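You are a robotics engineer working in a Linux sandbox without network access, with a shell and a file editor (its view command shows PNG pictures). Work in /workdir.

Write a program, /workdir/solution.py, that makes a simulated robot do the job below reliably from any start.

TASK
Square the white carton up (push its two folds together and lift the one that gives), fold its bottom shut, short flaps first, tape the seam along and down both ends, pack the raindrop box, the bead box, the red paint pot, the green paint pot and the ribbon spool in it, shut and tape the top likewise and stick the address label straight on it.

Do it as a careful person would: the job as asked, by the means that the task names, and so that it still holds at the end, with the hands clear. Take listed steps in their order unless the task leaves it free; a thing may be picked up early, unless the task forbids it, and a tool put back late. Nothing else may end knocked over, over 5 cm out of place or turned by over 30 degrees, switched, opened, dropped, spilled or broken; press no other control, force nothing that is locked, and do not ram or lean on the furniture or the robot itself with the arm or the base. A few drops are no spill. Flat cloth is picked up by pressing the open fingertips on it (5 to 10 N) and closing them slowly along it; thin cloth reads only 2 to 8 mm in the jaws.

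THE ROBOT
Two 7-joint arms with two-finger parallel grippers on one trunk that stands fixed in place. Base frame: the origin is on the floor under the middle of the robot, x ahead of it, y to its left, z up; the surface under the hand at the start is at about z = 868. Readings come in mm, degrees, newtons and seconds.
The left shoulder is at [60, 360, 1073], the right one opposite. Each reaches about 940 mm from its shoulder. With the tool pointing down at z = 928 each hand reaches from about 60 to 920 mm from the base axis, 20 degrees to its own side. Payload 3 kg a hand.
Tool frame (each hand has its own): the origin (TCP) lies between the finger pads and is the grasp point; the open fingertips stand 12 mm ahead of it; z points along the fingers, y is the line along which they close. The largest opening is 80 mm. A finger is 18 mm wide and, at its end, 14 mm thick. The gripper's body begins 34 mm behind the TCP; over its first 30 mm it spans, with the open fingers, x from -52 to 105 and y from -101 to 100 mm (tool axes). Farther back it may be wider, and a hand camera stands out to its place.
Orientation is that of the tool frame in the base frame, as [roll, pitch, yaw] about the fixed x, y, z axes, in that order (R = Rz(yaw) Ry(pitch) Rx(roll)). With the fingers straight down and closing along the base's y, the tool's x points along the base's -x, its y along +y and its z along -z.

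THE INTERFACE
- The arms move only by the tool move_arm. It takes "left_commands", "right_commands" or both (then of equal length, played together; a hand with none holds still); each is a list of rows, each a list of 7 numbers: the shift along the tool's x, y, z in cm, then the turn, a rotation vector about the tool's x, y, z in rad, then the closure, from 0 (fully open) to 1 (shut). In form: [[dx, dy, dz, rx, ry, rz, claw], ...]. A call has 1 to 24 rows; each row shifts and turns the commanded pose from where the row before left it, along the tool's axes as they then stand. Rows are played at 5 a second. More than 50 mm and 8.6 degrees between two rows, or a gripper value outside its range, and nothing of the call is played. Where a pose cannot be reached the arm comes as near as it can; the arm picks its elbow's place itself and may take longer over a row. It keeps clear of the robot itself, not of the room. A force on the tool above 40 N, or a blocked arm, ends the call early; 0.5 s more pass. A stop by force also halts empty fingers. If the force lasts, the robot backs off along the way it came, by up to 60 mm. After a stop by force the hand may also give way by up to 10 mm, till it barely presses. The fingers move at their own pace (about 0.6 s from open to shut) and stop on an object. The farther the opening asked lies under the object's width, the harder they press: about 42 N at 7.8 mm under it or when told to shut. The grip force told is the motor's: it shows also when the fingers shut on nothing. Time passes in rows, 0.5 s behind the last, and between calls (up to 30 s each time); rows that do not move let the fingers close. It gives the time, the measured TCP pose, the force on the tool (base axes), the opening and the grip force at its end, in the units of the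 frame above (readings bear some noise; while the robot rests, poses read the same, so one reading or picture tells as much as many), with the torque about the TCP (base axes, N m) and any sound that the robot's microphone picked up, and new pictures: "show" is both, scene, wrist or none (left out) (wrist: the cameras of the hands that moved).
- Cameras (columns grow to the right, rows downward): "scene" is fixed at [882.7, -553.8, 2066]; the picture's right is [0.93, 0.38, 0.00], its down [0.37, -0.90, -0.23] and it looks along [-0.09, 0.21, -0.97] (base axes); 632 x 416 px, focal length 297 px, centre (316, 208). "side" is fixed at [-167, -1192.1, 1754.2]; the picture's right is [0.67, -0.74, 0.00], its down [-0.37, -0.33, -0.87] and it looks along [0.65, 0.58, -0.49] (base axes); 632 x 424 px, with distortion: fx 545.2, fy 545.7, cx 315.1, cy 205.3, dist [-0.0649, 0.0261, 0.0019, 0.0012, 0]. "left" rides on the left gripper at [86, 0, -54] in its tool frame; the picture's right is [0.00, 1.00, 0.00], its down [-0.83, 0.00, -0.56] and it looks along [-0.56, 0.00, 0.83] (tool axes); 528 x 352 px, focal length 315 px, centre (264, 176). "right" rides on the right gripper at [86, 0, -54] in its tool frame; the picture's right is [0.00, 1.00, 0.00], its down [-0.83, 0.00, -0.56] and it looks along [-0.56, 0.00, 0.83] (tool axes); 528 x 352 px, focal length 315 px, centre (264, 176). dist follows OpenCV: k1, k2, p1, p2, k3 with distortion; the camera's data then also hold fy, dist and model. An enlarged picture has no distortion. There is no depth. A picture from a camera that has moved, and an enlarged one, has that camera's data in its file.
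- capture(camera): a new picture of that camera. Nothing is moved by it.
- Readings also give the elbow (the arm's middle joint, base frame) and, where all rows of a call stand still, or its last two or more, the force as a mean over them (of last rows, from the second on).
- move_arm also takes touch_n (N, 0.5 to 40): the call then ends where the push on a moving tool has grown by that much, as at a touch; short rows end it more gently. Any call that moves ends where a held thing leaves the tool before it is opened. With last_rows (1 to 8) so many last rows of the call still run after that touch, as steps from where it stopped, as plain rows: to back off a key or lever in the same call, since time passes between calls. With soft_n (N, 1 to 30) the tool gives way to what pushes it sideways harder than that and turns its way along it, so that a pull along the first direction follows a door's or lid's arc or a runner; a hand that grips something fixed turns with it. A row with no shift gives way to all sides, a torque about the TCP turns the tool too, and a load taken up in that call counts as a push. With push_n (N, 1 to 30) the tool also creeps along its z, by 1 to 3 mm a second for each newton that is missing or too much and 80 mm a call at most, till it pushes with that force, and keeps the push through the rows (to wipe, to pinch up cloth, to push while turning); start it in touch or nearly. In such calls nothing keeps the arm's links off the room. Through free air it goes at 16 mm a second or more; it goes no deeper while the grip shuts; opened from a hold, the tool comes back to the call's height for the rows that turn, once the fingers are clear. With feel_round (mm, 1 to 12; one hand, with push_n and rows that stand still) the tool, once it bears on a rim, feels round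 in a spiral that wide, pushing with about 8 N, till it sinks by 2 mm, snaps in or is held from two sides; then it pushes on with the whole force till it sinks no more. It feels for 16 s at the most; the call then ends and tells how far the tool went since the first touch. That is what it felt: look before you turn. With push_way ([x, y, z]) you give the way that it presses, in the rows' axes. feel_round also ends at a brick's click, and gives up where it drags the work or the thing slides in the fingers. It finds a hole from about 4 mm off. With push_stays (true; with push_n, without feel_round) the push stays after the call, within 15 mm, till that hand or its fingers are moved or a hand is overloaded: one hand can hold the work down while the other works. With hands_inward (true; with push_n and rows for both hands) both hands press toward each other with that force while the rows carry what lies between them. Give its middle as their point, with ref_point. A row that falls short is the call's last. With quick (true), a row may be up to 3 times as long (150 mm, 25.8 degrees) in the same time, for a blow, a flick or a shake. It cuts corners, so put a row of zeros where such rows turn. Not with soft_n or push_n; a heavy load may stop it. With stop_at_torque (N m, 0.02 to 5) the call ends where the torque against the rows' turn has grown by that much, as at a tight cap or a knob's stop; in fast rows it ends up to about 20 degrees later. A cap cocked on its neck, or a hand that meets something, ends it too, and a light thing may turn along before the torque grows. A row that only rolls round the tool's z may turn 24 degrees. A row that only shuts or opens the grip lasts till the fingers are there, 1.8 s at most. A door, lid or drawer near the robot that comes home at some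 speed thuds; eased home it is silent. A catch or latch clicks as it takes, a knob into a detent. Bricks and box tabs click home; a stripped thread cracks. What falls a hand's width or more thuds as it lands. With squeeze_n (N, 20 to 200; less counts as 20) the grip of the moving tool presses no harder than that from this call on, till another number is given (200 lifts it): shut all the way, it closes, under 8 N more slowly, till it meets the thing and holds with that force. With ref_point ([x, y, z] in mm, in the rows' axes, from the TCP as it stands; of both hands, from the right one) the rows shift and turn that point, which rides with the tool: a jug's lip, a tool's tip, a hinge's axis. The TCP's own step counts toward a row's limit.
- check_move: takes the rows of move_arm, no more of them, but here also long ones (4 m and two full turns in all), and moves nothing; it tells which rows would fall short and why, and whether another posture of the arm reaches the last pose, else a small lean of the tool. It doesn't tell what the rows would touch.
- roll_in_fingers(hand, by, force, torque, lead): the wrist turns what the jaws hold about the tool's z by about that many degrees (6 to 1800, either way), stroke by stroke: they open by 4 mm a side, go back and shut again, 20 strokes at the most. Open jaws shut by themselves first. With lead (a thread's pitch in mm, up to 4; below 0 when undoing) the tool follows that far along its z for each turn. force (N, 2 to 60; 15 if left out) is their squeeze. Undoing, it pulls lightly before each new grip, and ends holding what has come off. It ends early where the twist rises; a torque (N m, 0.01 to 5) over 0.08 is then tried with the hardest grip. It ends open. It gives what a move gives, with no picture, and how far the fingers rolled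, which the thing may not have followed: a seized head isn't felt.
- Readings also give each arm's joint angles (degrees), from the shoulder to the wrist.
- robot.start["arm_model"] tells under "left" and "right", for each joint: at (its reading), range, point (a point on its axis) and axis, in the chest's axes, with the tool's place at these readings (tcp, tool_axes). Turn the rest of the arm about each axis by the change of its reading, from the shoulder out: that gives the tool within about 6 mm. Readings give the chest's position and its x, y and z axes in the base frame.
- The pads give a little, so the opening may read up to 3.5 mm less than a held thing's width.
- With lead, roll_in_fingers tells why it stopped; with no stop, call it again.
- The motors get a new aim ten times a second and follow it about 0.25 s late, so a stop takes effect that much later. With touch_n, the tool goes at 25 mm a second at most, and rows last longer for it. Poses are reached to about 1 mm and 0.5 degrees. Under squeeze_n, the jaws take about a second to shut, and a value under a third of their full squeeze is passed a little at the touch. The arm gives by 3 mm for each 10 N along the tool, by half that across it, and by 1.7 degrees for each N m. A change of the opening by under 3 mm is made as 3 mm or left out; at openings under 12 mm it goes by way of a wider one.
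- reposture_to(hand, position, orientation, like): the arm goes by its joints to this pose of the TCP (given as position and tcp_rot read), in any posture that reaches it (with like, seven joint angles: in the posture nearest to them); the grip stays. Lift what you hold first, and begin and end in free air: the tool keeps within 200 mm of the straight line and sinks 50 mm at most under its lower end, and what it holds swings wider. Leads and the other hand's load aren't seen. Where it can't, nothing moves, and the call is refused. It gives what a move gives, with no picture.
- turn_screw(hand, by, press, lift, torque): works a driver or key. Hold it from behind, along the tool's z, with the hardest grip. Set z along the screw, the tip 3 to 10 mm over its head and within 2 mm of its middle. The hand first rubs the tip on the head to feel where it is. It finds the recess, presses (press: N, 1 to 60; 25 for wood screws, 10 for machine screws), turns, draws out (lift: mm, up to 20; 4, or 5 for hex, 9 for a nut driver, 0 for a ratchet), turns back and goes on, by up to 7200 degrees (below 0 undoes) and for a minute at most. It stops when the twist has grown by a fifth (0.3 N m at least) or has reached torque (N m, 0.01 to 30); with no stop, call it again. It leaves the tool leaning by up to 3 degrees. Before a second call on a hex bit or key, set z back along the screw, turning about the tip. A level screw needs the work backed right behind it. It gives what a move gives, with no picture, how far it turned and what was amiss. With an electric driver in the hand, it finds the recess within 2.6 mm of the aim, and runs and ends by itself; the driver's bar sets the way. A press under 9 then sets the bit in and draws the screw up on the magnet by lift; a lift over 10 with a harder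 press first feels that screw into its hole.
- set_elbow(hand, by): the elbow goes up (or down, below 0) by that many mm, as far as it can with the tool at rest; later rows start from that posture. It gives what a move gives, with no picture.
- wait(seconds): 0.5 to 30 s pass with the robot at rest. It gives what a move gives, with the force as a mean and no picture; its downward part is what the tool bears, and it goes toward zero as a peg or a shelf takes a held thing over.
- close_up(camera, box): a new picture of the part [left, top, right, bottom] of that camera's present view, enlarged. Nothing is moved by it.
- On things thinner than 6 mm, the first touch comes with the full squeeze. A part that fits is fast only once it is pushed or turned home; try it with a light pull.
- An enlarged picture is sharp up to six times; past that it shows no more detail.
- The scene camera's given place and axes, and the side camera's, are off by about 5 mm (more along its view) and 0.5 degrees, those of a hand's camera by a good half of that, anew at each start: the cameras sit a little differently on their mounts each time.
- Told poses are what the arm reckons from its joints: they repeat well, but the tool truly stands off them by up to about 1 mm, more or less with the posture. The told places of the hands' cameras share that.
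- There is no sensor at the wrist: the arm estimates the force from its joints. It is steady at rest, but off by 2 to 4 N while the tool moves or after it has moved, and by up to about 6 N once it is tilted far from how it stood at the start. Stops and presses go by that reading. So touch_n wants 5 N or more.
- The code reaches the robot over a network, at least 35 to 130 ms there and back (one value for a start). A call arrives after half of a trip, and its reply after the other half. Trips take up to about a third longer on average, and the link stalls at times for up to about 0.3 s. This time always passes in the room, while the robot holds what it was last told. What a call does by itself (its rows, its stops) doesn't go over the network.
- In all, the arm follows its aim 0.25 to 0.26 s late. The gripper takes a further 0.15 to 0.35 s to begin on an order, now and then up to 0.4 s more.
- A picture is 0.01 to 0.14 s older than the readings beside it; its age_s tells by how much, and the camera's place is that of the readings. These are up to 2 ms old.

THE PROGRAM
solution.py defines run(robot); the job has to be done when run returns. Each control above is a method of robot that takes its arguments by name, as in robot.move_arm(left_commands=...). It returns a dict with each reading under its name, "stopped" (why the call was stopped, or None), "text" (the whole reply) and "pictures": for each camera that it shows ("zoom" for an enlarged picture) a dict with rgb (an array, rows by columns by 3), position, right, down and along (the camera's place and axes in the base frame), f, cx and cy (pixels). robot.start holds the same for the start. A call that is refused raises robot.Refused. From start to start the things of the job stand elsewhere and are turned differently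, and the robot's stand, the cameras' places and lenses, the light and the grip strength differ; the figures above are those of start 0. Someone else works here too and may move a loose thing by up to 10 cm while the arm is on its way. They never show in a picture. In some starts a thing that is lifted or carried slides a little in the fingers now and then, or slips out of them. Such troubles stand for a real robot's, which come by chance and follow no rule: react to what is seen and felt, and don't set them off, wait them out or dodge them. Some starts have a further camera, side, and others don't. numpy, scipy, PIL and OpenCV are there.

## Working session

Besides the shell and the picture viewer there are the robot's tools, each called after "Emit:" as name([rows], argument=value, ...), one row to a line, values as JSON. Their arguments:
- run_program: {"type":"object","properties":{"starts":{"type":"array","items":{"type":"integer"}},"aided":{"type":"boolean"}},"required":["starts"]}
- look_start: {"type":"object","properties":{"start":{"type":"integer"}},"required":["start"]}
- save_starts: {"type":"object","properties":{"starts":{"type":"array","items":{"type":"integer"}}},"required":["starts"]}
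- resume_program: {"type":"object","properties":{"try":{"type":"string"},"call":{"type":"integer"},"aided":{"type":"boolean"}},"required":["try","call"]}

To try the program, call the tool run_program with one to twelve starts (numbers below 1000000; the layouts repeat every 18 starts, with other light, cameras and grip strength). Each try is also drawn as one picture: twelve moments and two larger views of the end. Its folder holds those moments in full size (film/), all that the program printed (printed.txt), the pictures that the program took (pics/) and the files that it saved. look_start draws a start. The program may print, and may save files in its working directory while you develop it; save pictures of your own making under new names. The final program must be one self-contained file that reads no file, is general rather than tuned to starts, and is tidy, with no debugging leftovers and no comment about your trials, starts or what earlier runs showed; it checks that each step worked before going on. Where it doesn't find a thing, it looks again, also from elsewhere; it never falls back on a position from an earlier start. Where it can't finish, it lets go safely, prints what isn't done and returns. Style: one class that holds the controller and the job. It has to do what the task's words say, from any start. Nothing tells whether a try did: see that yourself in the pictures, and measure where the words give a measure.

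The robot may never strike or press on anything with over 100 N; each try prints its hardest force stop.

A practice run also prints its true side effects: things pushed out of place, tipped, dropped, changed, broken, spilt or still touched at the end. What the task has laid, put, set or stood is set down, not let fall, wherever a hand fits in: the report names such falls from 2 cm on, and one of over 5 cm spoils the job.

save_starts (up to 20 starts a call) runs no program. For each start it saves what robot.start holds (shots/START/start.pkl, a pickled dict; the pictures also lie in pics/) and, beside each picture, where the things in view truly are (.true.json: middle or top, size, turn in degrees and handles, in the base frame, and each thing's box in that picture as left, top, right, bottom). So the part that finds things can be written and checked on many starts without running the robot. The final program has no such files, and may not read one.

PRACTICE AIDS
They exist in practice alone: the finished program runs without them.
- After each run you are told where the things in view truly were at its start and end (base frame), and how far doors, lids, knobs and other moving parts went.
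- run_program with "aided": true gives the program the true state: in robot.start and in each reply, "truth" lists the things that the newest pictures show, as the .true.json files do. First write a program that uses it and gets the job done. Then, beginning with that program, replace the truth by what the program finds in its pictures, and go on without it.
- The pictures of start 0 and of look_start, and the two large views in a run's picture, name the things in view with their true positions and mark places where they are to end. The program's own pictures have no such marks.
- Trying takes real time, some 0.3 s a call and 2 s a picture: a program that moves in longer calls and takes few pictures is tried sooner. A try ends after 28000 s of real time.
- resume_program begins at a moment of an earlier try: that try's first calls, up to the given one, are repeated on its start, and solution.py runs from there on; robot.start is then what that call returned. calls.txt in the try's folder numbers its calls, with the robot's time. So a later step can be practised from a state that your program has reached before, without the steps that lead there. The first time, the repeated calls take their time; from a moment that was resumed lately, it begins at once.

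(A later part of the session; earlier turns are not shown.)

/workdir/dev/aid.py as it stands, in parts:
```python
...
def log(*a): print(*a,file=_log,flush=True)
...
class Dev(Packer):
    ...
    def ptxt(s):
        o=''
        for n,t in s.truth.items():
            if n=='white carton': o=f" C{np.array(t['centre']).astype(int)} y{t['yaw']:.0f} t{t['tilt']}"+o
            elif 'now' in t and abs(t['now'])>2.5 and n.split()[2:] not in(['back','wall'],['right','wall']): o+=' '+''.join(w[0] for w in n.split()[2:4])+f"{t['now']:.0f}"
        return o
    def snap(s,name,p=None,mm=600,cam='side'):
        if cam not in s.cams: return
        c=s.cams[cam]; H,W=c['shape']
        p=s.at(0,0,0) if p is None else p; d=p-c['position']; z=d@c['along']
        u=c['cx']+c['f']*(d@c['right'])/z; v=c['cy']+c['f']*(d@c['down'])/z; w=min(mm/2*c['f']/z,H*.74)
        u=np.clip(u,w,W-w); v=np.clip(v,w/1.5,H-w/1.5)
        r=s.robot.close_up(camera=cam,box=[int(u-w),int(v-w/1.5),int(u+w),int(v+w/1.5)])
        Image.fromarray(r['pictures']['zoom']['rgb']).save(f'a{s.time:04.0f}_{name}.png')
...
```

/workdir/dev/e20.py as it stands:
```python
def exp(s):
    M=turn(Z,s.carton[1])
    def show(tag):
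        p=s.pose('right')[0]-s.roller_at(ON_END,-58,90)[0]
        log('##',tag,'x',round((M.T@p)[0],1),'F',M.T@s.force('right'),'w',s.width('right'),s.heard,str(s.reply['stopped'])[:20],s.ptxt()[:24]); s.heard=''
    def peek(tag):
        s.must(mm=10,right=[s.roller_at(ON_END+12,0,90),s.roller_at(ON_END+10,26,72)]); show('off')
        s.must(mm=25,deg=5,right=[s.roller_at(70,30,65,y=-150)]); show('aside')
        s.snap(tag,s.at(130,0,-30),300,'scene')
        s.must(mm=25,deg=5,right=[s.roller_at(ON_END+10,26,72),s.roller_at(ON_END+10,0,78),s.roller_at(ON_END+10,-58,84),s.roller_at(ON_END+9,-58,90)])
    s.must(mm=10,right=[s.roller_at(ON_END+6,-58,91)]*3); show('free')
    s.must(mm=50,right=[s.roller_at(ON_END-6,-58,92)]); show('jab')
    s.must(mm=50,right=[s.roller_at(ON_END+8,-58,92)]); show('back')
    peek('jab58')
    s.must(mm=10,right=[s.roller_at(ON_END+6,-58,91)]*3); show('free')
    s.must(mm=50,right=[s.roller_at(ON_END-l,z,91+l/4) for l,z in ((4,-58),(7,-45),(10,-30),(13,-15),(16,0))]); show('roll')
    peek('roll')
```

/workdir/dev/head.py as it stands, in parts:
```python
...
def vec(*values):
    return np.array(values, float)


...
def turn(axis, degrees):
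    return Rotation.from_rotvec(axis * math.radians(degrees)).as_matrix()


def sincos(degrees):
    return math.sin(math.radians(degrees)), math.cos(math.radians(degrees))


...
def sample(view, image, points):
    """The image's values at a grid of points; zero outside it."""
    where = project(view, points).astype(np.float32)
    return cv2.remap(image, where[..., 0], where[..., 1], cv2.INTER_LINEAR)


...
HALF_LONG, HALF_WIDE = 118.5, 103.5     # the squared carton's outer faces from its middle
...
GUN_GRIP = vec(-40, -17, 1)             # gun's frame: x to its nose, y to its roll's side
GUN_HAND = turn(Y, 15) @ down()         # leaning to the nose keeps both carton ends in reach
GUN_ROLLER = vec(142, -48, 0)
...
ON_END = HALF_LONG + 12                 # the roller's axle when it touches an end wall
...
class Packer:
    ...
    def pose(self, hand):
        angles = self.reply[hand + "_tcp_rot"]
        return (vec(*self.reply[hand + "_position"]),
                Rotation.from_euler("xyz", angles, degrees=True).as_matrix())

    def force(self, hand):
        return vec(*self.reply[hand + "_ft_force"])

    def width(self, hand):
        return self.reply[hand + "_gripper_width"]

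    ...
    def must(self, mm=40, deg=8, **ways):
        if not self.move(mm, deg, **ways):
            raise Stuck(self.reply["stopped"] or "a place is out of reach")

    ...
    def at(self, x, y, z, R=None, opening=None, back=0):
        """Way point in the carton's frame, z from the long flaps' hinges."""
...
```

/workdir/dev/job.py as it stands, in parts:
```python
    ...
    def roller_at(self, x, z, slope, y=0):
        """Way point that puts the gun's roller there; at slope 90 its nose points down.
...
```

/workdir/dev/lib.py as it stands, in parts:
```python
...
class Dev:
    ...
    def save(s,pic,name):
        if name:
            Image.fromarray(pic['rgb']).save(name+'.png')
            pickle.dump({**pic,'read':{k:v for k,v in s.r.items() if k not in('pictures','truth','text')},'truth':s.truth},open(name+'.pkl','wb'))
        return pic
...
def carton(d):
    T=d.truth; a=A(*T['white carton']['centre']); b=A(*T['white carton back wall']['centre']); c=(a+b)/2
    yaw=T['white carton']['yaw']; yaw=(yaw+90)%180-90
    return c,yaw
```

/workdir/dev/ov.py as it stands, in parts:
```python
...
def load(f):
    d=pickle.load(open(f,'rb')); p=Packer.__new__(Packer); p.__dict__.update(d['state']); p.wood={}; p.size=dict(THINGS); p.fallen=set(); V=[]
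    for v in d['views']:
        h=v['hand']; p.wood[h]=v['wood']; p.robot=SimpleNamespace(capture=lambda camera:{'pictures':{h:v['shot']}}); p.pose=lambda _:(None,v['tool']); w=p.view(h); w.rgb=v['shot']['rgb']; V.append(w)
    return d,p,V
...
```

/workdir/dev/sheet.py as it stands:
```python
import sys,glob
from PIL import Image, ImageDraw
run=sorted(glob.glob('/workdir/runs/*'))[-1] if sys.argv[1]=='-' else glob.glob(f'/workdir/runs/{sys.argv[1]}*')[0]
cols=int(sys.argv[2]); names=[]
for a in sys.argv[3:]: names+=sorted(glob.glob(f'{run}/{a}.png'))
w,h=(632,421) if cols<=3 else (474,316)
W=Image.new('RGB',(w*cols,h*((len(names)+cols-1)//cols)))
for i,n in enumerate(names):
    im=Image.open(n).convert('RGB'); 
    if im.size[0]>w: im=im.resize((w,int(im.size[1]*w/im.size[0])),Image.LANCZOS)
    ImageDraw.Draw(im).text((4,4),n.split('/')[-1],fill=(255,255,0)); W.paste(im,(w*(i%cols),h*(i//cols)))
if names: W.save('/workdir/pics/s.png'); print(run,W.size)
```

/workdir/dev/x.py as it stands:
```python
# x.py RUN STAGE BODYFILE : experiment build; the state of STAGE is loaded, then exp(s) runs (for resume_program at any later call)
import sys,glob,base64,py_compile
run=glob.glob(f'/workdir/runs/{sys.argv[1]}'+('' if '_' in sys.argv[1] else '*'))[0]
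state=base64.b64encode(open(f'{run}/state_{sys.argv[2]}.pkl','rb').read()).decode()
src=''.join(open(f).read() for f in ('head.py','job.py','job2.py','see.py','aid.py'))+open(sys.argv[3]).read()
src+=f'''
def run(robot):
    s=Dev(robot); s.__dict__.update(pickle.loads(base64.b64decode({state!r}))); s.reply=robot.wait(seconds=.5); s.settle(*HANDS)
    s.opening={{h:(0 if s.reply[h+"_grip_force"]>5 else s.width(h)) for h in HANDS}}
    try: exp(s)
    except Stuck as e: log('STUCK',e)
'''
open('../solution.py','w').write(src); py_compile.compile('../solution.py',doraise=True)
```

Emit:
resume_program(try="085_start1009", call=300, aided=true)

```text
start 1009: the program ran to its end; ended at 529 s after 14 calls; force stops 0; side effects: order carton back bottom is still touched; order carton front bottom is still touched; order gun is still touched; picture: runs/090_start1009/film.png
truly, at the start (base frame, mm): white carton middle [610.0, -237.0, 870.0], turned -89.0 degrees; raindrop box middle [635.0, 225.0, 884.0], turned -89.0 degrees; white carton inside top [571.0, -238.0, 971.0], turned -89.0 degrees; bead box middle [565.0, 88.0, 885.0], turned 86.0 degrees; red paint pot middle [813.0, -142.0, 890.0], turned -177.0 degrees; green paint pot middle [663.0, 37.0, 890.0], turned 67.0 degrees; ribbon spool middle [628.0, -52.0, 881.0], turned -79.0 degrees; address label middle [765.0, 21.0, 943.0], turned -98.0 degrees; label feeder middle [787.0, 18.0, 905.0], turned -98.0 degrees; white carton left bottom flap middle [518.0, -224.0, 877.0], turned to 0.0 degrees (shut 90.0, open 0.0); white carton back bottom flap middle [518.0, -439.0, 881.0], turned to 0.0 degrees (shut 90.0, open 0.0); white carton front bottom flap middle [514.0, -239.0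, 870.0], turned to 0.0 degrees (shut 90.0, open 0.0); white carton right bottom flap middle [523.0, -454.0, 873.0], turned to -0.0 degrees (shut 90.0, open 0.0); white carton left wall middle [610.0, -222.0, 877.0], turned to 2.0 degrees (shut 90.0, open 0.0); white carton back wall middle [615.0, -437.0, 881.0], turned to 178.0 degrees (shut 90.0, open 0.0); open cardboard box middle [717.0, 528.0, 988.0], turned -87.0 degrees
truly, at the end (base frame, mm): white carton middle [544.0, -111.0, 1014.0], turned -165.0 degrees; raindrop box middle [635.0, 225.0, 884.0], turned -89.0 degrees; white carton inside top [570.0, -209.0, 1054.0], turned -165.0 degrees; bead box middle [565.0, 88.0, 885.0], turned 86.0 degrees; red paint pot middle [468.0, 149.0, 890.0], turned -137.0 degrees; green paint pot middle [663.0, 37.0, 890.0], turned 67.0 degrees; ribbon spool middle [462.0, 60.0, 881.0], turned -100.0 degrees; address label middle [765.0, 21.0, 943.0], turned -98.0 degrees; white carton right bottom flap middle [505.0, -226.0, 1056.0], turned to 90.0 degrees (shut 90.0, open 0.0); white carton right wall middle [456.0, -239.0, 1014.0], turned to 89.6 degrees (shut 90.0, open 0.0); red tape gun middle [751.0, -158.0, 1141.0], turned -84.0 degrees; white carton front bottom flap middle [557.0, -160.0, 1060.0], turned to 90.2 degrees (shut 90.0, open 0.0); white carton back bottom flap middle [582.0, -259.0, 1060.0], turned to 90.2 degrees (shut 90.0, open 0.0); white carton back wall middle [594.0, -308.0, 1014.0], turned to 90.4 degrees (shut 90.0, open 0.0); white carton left bottom flap middle [633.0, -192.0, 1056.0], turned to 90.0 degrees (shut 90.0, open 0.0); white carton right top flap middle [456.0, -239.0, 922.0], turned to -0.0 degrees (shut 90.0, open 0.0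)
truly, parts that move: white carton left bottom flap turns from 90 (shut) to 0 (open) degrees: 0 at the start, 0 to 90 on the way, 90 at the end; white carton back bottom flap turns from 90 (shut) to 0 (open) degrees: 0 at the start, 0 to 90.2 on the way, 90.2 at the end; white carton front bottom flap turns from 90 (shut) to 0 (open) degrees: 0 at the start, 0 to 90.2 on the way, 90.2 at the end; white carton right bottom flap turns from 90 (shut) to 0 (open) degrees: -0 at the start, -0 to 90 on the way, 90 at the end; white carton left wall turns from 90 (shut) to 0 (open) degrees: 2 at the start, 2 to 2 on the way, 2 at the end; white carton back wall turns from 90 (shut) to 0 (open) degrees: 178 at the start, 90.4 to 178 on the way, 90.4 at the end; white carton right wall turns from 90 (shut) to 0 (open) degrees: 89.6 at the start, 89.6 to 89.6 on the way, 89.6 at the end; white carton right top flap turns from 90 (shut) to 0 (open) degrees: -0 at the start, -0 to -0 on the way, -0 at the end
```

```bash
cd /workdir/runs; d=$(ls -d * | tail -1); echo $d; grep '##\|grip\|STUCK' $d/log.txt | cut -c1-500; cd ../dev; python3 sheet.py - 2 'a*'
```

```text
090_start1009
## free x 9.1 F [-1.6  1.9 -5.1] w 21.9  None  C[ 544 -111 1014] y-165
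## jab x 0.8 F [ 1.5  2.  -5.1] w 22.3  None  C[ 544 -111 1014] y-165
## back x 13.8 F [-3.4  1.4 -5.5] w 21.9  None  C[ 544 -111 1014] y-165
## off x -47.9 F [-1.9  2.2 -4.8] w 21.9  None  C[ 544 -111 1014] y-165
## aside x -140.3 F [-1.6  1.9 -3.8] w 21.9  None  C[ 544 -111 1014] y-165
## free x 8.9 F [-3.2  1.5 -5.4] w 21.9  None  C[ 544 -111 1014] y-165
## roll x 0.5 F [ 1.6  0.9 -6.6] w 23.1  None  C[ 544 -111 1015] y-165
## off x -47.9 F [-0.8  0.1 -4.1] w 21.9  None  C[ 544 -111 1014] y-165
## aside x -139.3 F [-1.4 -0.3 -6.3] w 21.9  None  C[ 544 -111 1014] y-165
/workdir/runs/090_start1009 (1264, 421)
```

View /workdir/pics/s.png

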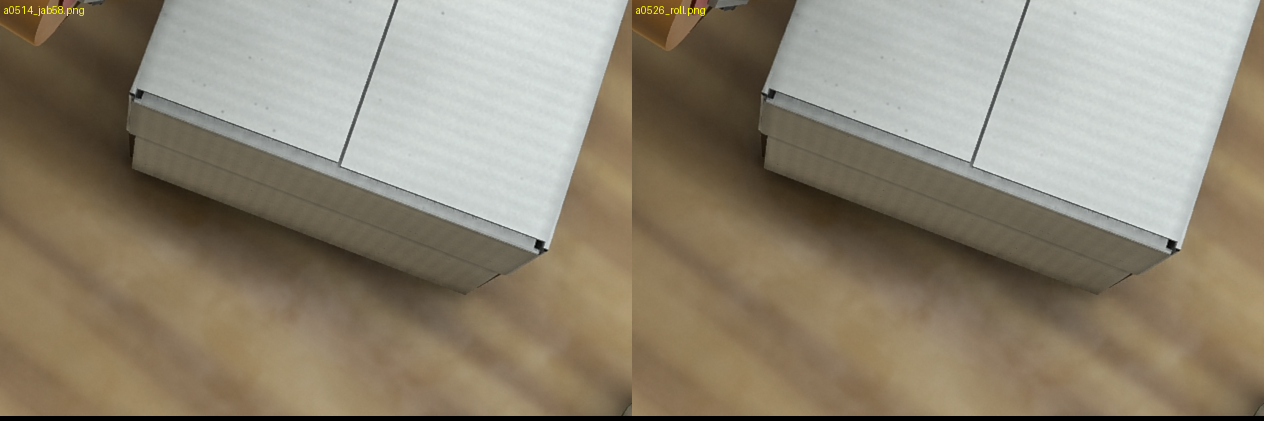

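```bash
cd /workdir/dev; awk '$2>=484 && $2<=493' ../runs/085_start1009/calls.txt; python3 - <<'EOF'
import pickle,glob,numpy as np
from PIL import Image
fs=sorted(glob.glob('/workdir/runs/085_start1009/v*_stayed.pkl'))[1:2]+sorted(glob.glob('/workdir/runs/085_start1009/v*_gun.pkl'))[1:2]
W=Image.new('RGB',(1584,528))
for k,f in enumerate(fs):
    d=pickle.load(open(f,'rb')); im=Image.fromarray(d['views'][0]['shot']['rgb']); W.paste(im.resize((792,528),Image.LANCZOS),(792*k,0))
W.save('/workdir/pics/s.png')
EOF
```

```text
292 484.1 s reposture_to
293 486.3 s move_arm
294 486.4 s capture
295 489.6 s move_arm
296 491.5 s move_arm
```

View /workdir/pics/s.png

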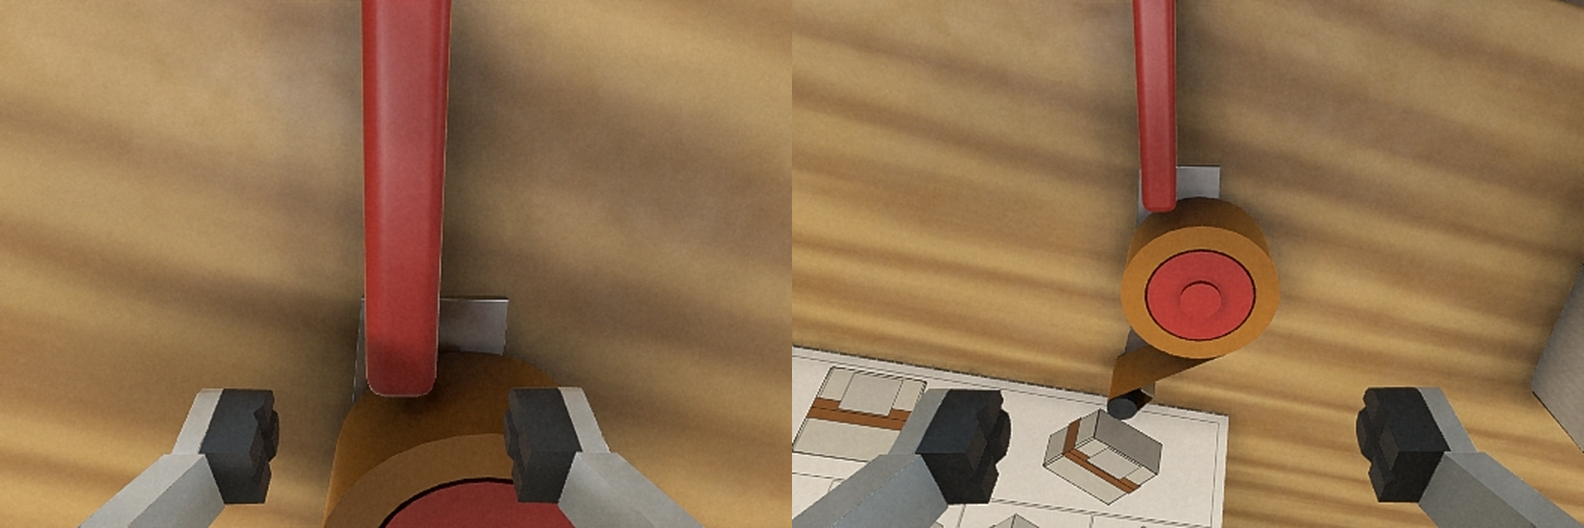

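```bash
cd /workdir/dev; cat > e20h.py <<'EOF'
def tools(s):
    M=turn(Z,s.carton[1])
    def show(tag):
        p=s.pose('right')[0]-s.roller_at(ON_END,-58,90)[0]
        log('##',tag,'x',round((M.T@p)[0],1),'F',M.T@s.force('right'),'w',s.width('right'),s.heard,str(s.reply['stopped'])[:20],s.ptxt()[:24]); s.heard=''
    def peek(tag):
        s.must(mm=10,right=[s.roller_at(ON_END+12,0,72),s.roller_at(ON_END+10,26,72)]); show('off')
        s.must(mm=25,deg=5,right=[s.roller_at(70,30,65,y=-150)]); show('aside')
        s.snap(tag,s.at(130,0,-30),300,'scene')
        s.must(mm=25,deg=5,right=[s.roller_at(ON_END+10,26,72),s.roller_at(ON_END+10,0,78),s.roller_at(ON_END+10,-58,84),s.roller_at(ON_END+9,-58,90)])
    return M,show,peek
EOF
cat e20h.py > e20.py; cat >> e20.py <<'EOF'
def exp(s):
    M,show,peek=tools(s)
    s.must(mm=10,right=[s.roller_at(ON_END+5,-56,89)]*3); show('free')
    s.must(mm=50,right=[s.roller_at(ON_END-l,z,a) for l,z,a in ((5,-56,89),(8,-45,87),(11,-34,85),(14,-23,81),(17,-12,76),(19,0,72))]); show('roll')
    peek('roll')
EOF
python3 x.py 085_start1009 tape e20.py
cat > R <<'EOF'
#!/bin/bash
cd /workdir/runs; d=$(ls -d * | tail -1); echo $d; grep '##\|STUCK' $d/log.txt | cut -c1-300; cd ../dev; python3 sheet.py - 2 'a*'
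EOF
chmod +x R
```

```text
(no output)
```

Emit:
resume_program(try="085_start1009", call=300, aided=true)

```text
start 1009: the program ran to its end; ended at 517 s after 7 calls; force stops 0; side effects: order carton back bottom is still touched; order carton front bottom is still touched; order gun is still touched; picture: runs/091_start1009/film.png
truly, at the start (base frame, mm): white carton middle [610.0, -237.0, 870.0], turned -89.0 degrees; raindrop box middle [635.0, 225.0, 884.0], turned -89.0 degrees; white carton inside top [571.0, -238.0, 971.0], turned -89.0 degrees; bead box middle [565.0, 88.0, 885.0], turned 86.0 degrees; red paint pot middle [813.0, -142.0, 890.0], turned -177.0 degrees; green paint pot middle [663.0, 37.0, 890.0], turned 67.0 degrees; ribbon spool middle [628.0, -52.0, 881.0], turned -79.0 degrees; address label middle [765.0, 21.0, 943.0], turned -98.0 degrees; label feeder middle [787.0, 18.0, 905.0], turned -98.0 degrees; white carton left bottom flap middle [518.0, -224.0, 877.0], turned to 0.0 degrees (shut 90.0, open 0.0); white carton back bottom flap middle [518.0, -439.0, 881.0], turned to 0.0 degrees (shut 90.0, open 0.0); white carton front bottom flap middle [514.0, -239.0, 870.0], turned to 0.0 degrees (shut 90.0, open 0.0); white carton right bottom flap middle [523.0, -454.0, 873.0], turned to -0.0 degrees (shut 90.0, open 0.0); white carton left wall middle [610.0, -222.0, 877.0], turned to 2.0 degrees (shut 90.0, open 0.0); white carton back wall middle [615.0, -437.0, 881.0], turned to 178.0 degrees (shut 90.0, open 0.0); open cardboard box middle [717.0, 528.0, 988.0], turned -87.0 degrees
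truly, at the end (base frame, mm): white carton middle [544.0, -111.0, 1014.0], turned -165.0 degrees; raindrop box middle [635.0, 225.0, 884.0], turned -89.0 degrees; white carton inside top [570.0, -209.0, 1054.0], turned -165.0 degrees; bead box middle [565.0, 88.0, 885.0], turned 86.0 degrees; red paint pot middle [468.0, 149.0, 890.0], turned -137.0 degrees; green paint pot middle [663.0, 37.0, 890.0], turned 67.0 degrees; ribbon spool middle [462.0, 60.0, 881.0], turned -100.0 degrees; address label middle [765.0, 21.0, 943.0], turned -98.0 degrees; white carton right bottom flap middle [505.0, -226.0, 1056.0], turned to 90.0 degrees (shut 90.0, open 0.0); red tape gun middle [751.0, -159.0, 1141.0], turned -84.0 degrees; white carton right wall middle [456.0, -239.0, 1014.0], turned to 89.6 degrees (shut 90.0, open 0.0); white carton front bottom flap middle [557.0, -160.0, 1060.0], turned to 90.2 degrees (shut 90.0, open 0.0); white carton back bottom flap middle [582.0, -259.0, 1060.0], turned to 90.2 degrees (shut 90.0, open 0.0); white carton back wall middle [594.0, -308.0, 1014.0], turned to 90.4 degrees (shut 90.0, open 0.0); white carton left bottom flap middle [633.0, -192.0, 1056.0], turned to 90.0 degrees (shut 90.0, open 0.0); white carton right top flap middle [456.0, -239.0, 922.0], turned to -0.0 degrees (shut 90.0, open 0.0)
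truly, parts that move: white carton left bottom flap turns from 90 (shut) to 0 (open) degrees: 0 at the start, 0 to 90 on the way, 90 at the end; white carton back bottom flap turns from 90 (shut) to 0 (open) degrees: 0 at the start, 0 to 90.2 on the way, 90.2 at the end; white carton front bottom flap turns from 90 (shut) to 0 (open) degrees: 0 at the start, 0 to 90.2 on the way, 90.2 at the end; white carton right bottom flap turns from 90 (shut) to 0 (open) degrees: -0 at the start, -0 to 90 on the way, 90 at the end; white carton left wall turns from 90 (shut) to 0 (open) degrees: 2 at the start, 2 to 2 on the way, 2 at the end; white carton back wall turns from 90 (shut) to 0 (open) degrees: 178 at the start, 90.4 to 178 on the way, 90.4 at the end; white carton right wall turns from 90 (shut) to 0 (open) degrees: 89.6 at the start, 89.6 to 89.6 on the way, 89.6 at the end; white carton right top flap turns from 90 (shut) to 0 (open) degrees: -0 at the start, -0 to -0 on the way, -0 at the end
```

```bash
/workdir/dev/R
```

```text
091_start1009
## free x 1.6 F [-0.7  0.6 -5.5] w 21.9  None  C[ 544 -111 1014] y-165
## roll x -76.8 F [ 1.   1.4 -3.4] w 23.5 rip None  C[ 544 -111 1014] y-165
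## off x -47.7 F [-2.2  0.5 -5.1] w 21.9  None  C[ 544 -111 1014] y-165
## aside x -140.1 F [-1.2  2.4 -5.5] w 21.9 snap None  C[ 544 -111 1014] y-165
/workdir/runs/091_start1009 (1264, 421)
```

View /workdir/pics/s.png

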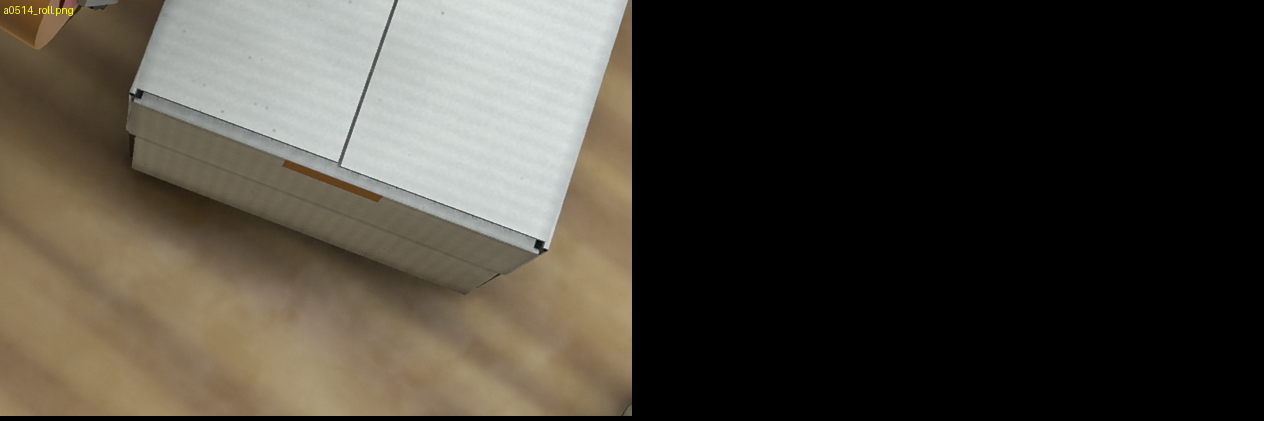

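```bash
cd /workdir/dev; cat > v13.py <<'EOF'
# near wall, rectified, from the right hand's view at the first look of the top-folding stage (bottom tape's far tail) 
import sys,glob,pickle,numpy as np,cv2
from PIL import Image,ImageDraw
exec(open('head.py').read().split('class Stuck')[0])
tiles=[]
for r in [x for a in sys.argv[1:] for x in sorted(glob.glob(f'/workdir/runs/{a}*'))]:
    fs=sorted(glob.glob(r+'/v*_carton.pkl')); D=[pickle.load(open(f,'rb')) for f in fs]
    D=[d for d in D if d['state']['top']<100 and abs(d['state']['carton'][1])<30 and len(d['args'][0])==4]
    if not D: continue
    d=D[-1]; c,yaw=d['state']['carton']; v=d['views'][1]; s=v['shot']
    view=SimpleNamespace(eye=vec(*s['position'])+v['tool']@d['state']['mount']['right'],axes=np.array([s['right'],s['down'],s['along']]),focus=s['f'],centre=vec(s['cx'],s['cy'])-.5)
    grid=np.array([[c+turn(Z,yaw)@vec(-HALF_LONG,y,z) for y in np.arange(60,-60,-.6)] for z in np.arange(100,-10,-.6)])
    im=Image.fromarray(sample(view,s['rgb'],grid)); dr=ImageDraw.Draw(im)
    for z in(0,25,50,75): dr.line([(0,(100-z)/.6),(25,(100-z)/.6)],fill=(255,0,0))
    dr.text((30,2),r.split('/')[-1],fill=(255,255,0)); tiles.append(im)
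w,h=tiles[0].size; n=7; W=Image.new('RGB',(w*n,h*((len(tiles)+n-1)//n)))
for i,t in enumerate(tiles): W.paste(t,(w*(i%n),h*(i//n)))
W.save('/workdir/pics/s.png')
EOF
python3 v13.py 082 083 085
```

```text
(no output)
```

View /workdir/pics/s.png

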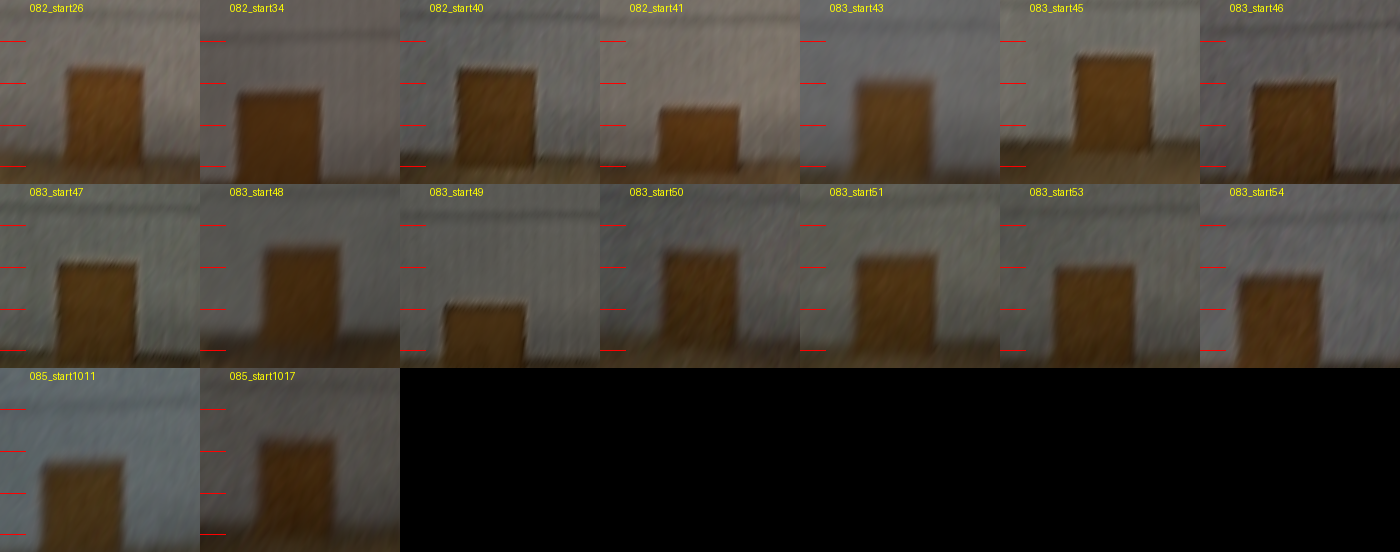

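```bash
cd /workdir/dev; cat >> e20h.py <<'EOF'
def yawed(s,x,z,slope,psi,y=0):
    sn,c=sincos(slope); nose,roll=vec(c,0,-sn),vec(sn,0,c)
    G=turn(Z,-psi)@np.column_stack([nose,roll,np.cross(nose,roll)])
    return s.at(*(vec(x+25*sincos(psi)[0],y,z)+G@(GUN_GRIP-GUN_ROLLER)),G@GUN_HAND,0)
EOF
cat e20h.py > e20.py; cat >> e20.py <<'EOF'
def exp(s):
    M,show,peek=tools(s)
    s.must(mm=10,right=[yawed(s,ON_END+5,-56,89,10),yawed(s,ON_END+5,-56,79,10)]+[yawed(s,ON_END+5,-56,79,10)]*3); show('free')
    s.must(mm=50,right=[yawed(s,ON_END-l,z,a,10) for l,z,a in ((5,-56,79),(8,-45,78),(11,-34,76),(14,-23,74),(17,-12,72),(19,0,72))]); show('roll')
    peek('roll')
EOF
python3 x.py 085_start1009 tape e20.py
```

```text
(no output)
```

Emit:
resume_program(try="085_start1009", call=300)

```text
start 1009: the program ran to its end; ended at 519 s after 7 calls; force stops 0; side effects: order carton back bottom is still touched; order carton front bottom is still touched; order gun is still touched; picture: runs/092_start1009/film.png
truly, at the start (base frame, mm): white carton middle [610.0, -237.0, 870.0], turned -89.0 degrees; raindrop box middle [635.0, 225.0, 884.0], turned -89.0 degrees; white carton inside top [571.0, -238.0, 971.0], turned -89.0 degrees; bead box middle [565.0, 88.0, 885.0], turned 86.0 degrees; red paint pot middle [813.0, -142.0, 890.0], turned -177.0 degrees; green paint pot middle [663.0, 37.0, 890.0], turned 67.0 degrees; ribbon spool middle [628.0, -52.0, 881.0], turned -79.0 degrees; address label middle [765.0, 21.0, 943.0], turned -98.0 degrees; label feeder middle [787.0, 18.0, 905.0], turned -98.0 degrees; white carton left bottom flap middle [518.0, -224.0, 877.0], turned to 0.0 degrees (shut 90.0, open 0.0); white carton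 back bottom flap middle [518.0, -439.0, 881.0], turned to 0.0 degrees (shut 90.0, open 0.0); white carton front bottom flap middle [514.0, -239.0, 870.0], turned to 0.0 degrees (shut 90.0, open 0.0); white carton right bottom flap middle [523.0, -454.0, 873.0], turned to -0.0 degrees (shut 90.0, open 0.0); white carton left wall middle [610.0, -222.0, 877.0], turned to 2.0 degrees (shut 90.0, open 0.0); white carton back wall middle [615.0, -437.0, 881.0], turned to 178.0 degrees (shut 90.0, open 0.0); open cardboard box middle [717.0, 528.0, 988.0], turned -87.0 degrees
truly, at the end (base frame, mm): white carton middle [544.0, -111.0, 1014.0], turned -165.0 degrees; raindrop box middle [635.0, 225.0, 884.0], turned -89.0 degrees; white carton inside top [570.0, -209.0, 1054.0], turned -165.0 degrees; bead box middle [565.0, 88.0, 885.0], turned 86.0 degrees; red paint pot middle [468.0, 149.0, 890.0], turned -137.0 degrees; green paint pot middle [663.0, 37.0, 890.0], turned 67.0 degrees; ribbon spool middle [462.0, 60.0, 881.0], turned -100.0 degrees; address label middle [765.0, 21.0, 943.0], turned -98.0 degrees; white carton right bottom flap middle [505.0, -226.0, 1056.0], turned to 90.0 degrees (shut 90.0, open 0.0); red tape gun middle [751.0, -157.0, 1140.0], turned 101.0 degrees; white carton right wall middle [456.0, -239.0, 1014.0], turned to 89.6 degrees (shut 90.0, open 0.0); white carton front bottom flap middle [557.0, -160.0, 1060.0], turned to 90.2 degrees (shut 90.0, open 0.0); white carton back bottom flap middle [582.0, -259.0, 1060.0], turned to 90.2 degrees (shut 90.0, open 0.0); white carton back wall middle [594.0, -308.0, 1014.0], turned to 90.4 degrees (shut 90.0, open 0.0); white carton left bottom flap middle [633.0, -192.0, 1056.0], turned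 to 90.0 degrees (shut 90.0, open 0.0); white carton right top flap middle [456.0, -239.0, 922.0], turned to -0.0 degrees (shut 90.0, open 0.0)
truly, parts that move: white carton left bottom flap turns from 90 (shut) to 0 (open) degrees: 0 at the start, 0 to 90 on the way, 90 at the end; white carton back bottom flap turns from 90 (shut) to 0 (open) degrees: 0 at the start, 0 to 90.2 on the way, 90.2 at the end; white carton front bottom flap turns from 90 (shut) to 0 (open) degrees: 0 at the start, 0 to 90.2 on the way, 90.2 at the end; white carton right bottom flap turns from 90 (shut) to 0 (open) degrees: -0 at the start, -0 to 90 on the way, 90 at the end; white carton left wall turns from 90 (shut) to 0 (open) degrees: 2 at the start, 2 to 2 on the way, 2 at the end; white carton back wall turns from 90 (shut) to 0 (open) degrees: 178 at the start, 90.4 to 178 on the way, 90.4 at the end; white carton right wall turns from 90 (shut) to 0 (open) degrees: 89.6 at the start, 89.6 to 89.6 on the way, 89.6 at the end; white carton right top flap turns from 90 (shut) to 0 (open) degrees: -0 at the start, -0 to -0 on the way, -0 at the end
```

```bash
/workdir/dev/R; cd /workdir/pics; python3 -c "
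from PIL import Image
Image.open('s.png').crop((100,80,600,320)).save('s.png')"
```

```text
092_start1009
## free x -26.7 F [-0.9  1.2 -4.8] w 21.9  None  C[ 546 -109 1014] y-165
## roll x -72.1 F [ 2.3  0.3 -4.6] w 23.1  None  C[ 546 -109 1014] y-165
## off x -48.1 F [-3.   0.9 -5.6] w 21.9  None  C[ 546 -109 1014] y-165
## aside x -139.6 F [-2.5  1.8 -6.1] w 21.9  None  C[ 546 -109 1014] y-165
/workdir/runs/092_start1009 (1264, 421)
```

View /workdir/pics/s.png

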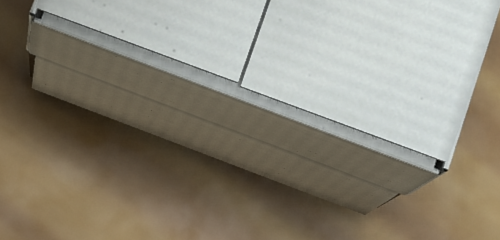

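```bash
cd /workdir/dev; ls; wc -l head.py job.py job2.py see.py
```

```text
G
L
R
S
T
aid.bak
aid.py
b.py
bak
cap.py
e1.py
e10.py
e11.py
e12.py
e13.py
e14.py
e15.py
e16.py
e17.py
e18.py
e19.py
e2.py
e20.py
e20h.py
e3.py
e4.py
e5.py
e6.py
e7.py
e8.py
e9.py
final.py
g3.py
g4.py
g5.py
g6.py
g7.py
g8.py
g9.py
gs.py
gs2.py
gun.py
gunmeas.py
handview.py
head.py
job.py
job2.py
kin.py
lib.py
maps.py
mk.sh
o1.txt
o2.txt
ov.py
pv.py
see.py
sheet.py
st.py
stages.bak
stages.keep
stages.py
sub.py
t1.py
t2.py
v1.py
v10.py
v11.py
v12.py
v13.py
v2.py
v3.py
v4.py
v5.py
v6.py
v7.py
v8.py
v9.py
w1.py
w1b.py
w2.py
w3.py
w4.py
w5.py
x.py
  441 head.py
  642 job.py
  177 job2.py
  282 see.py
 1542 total
```

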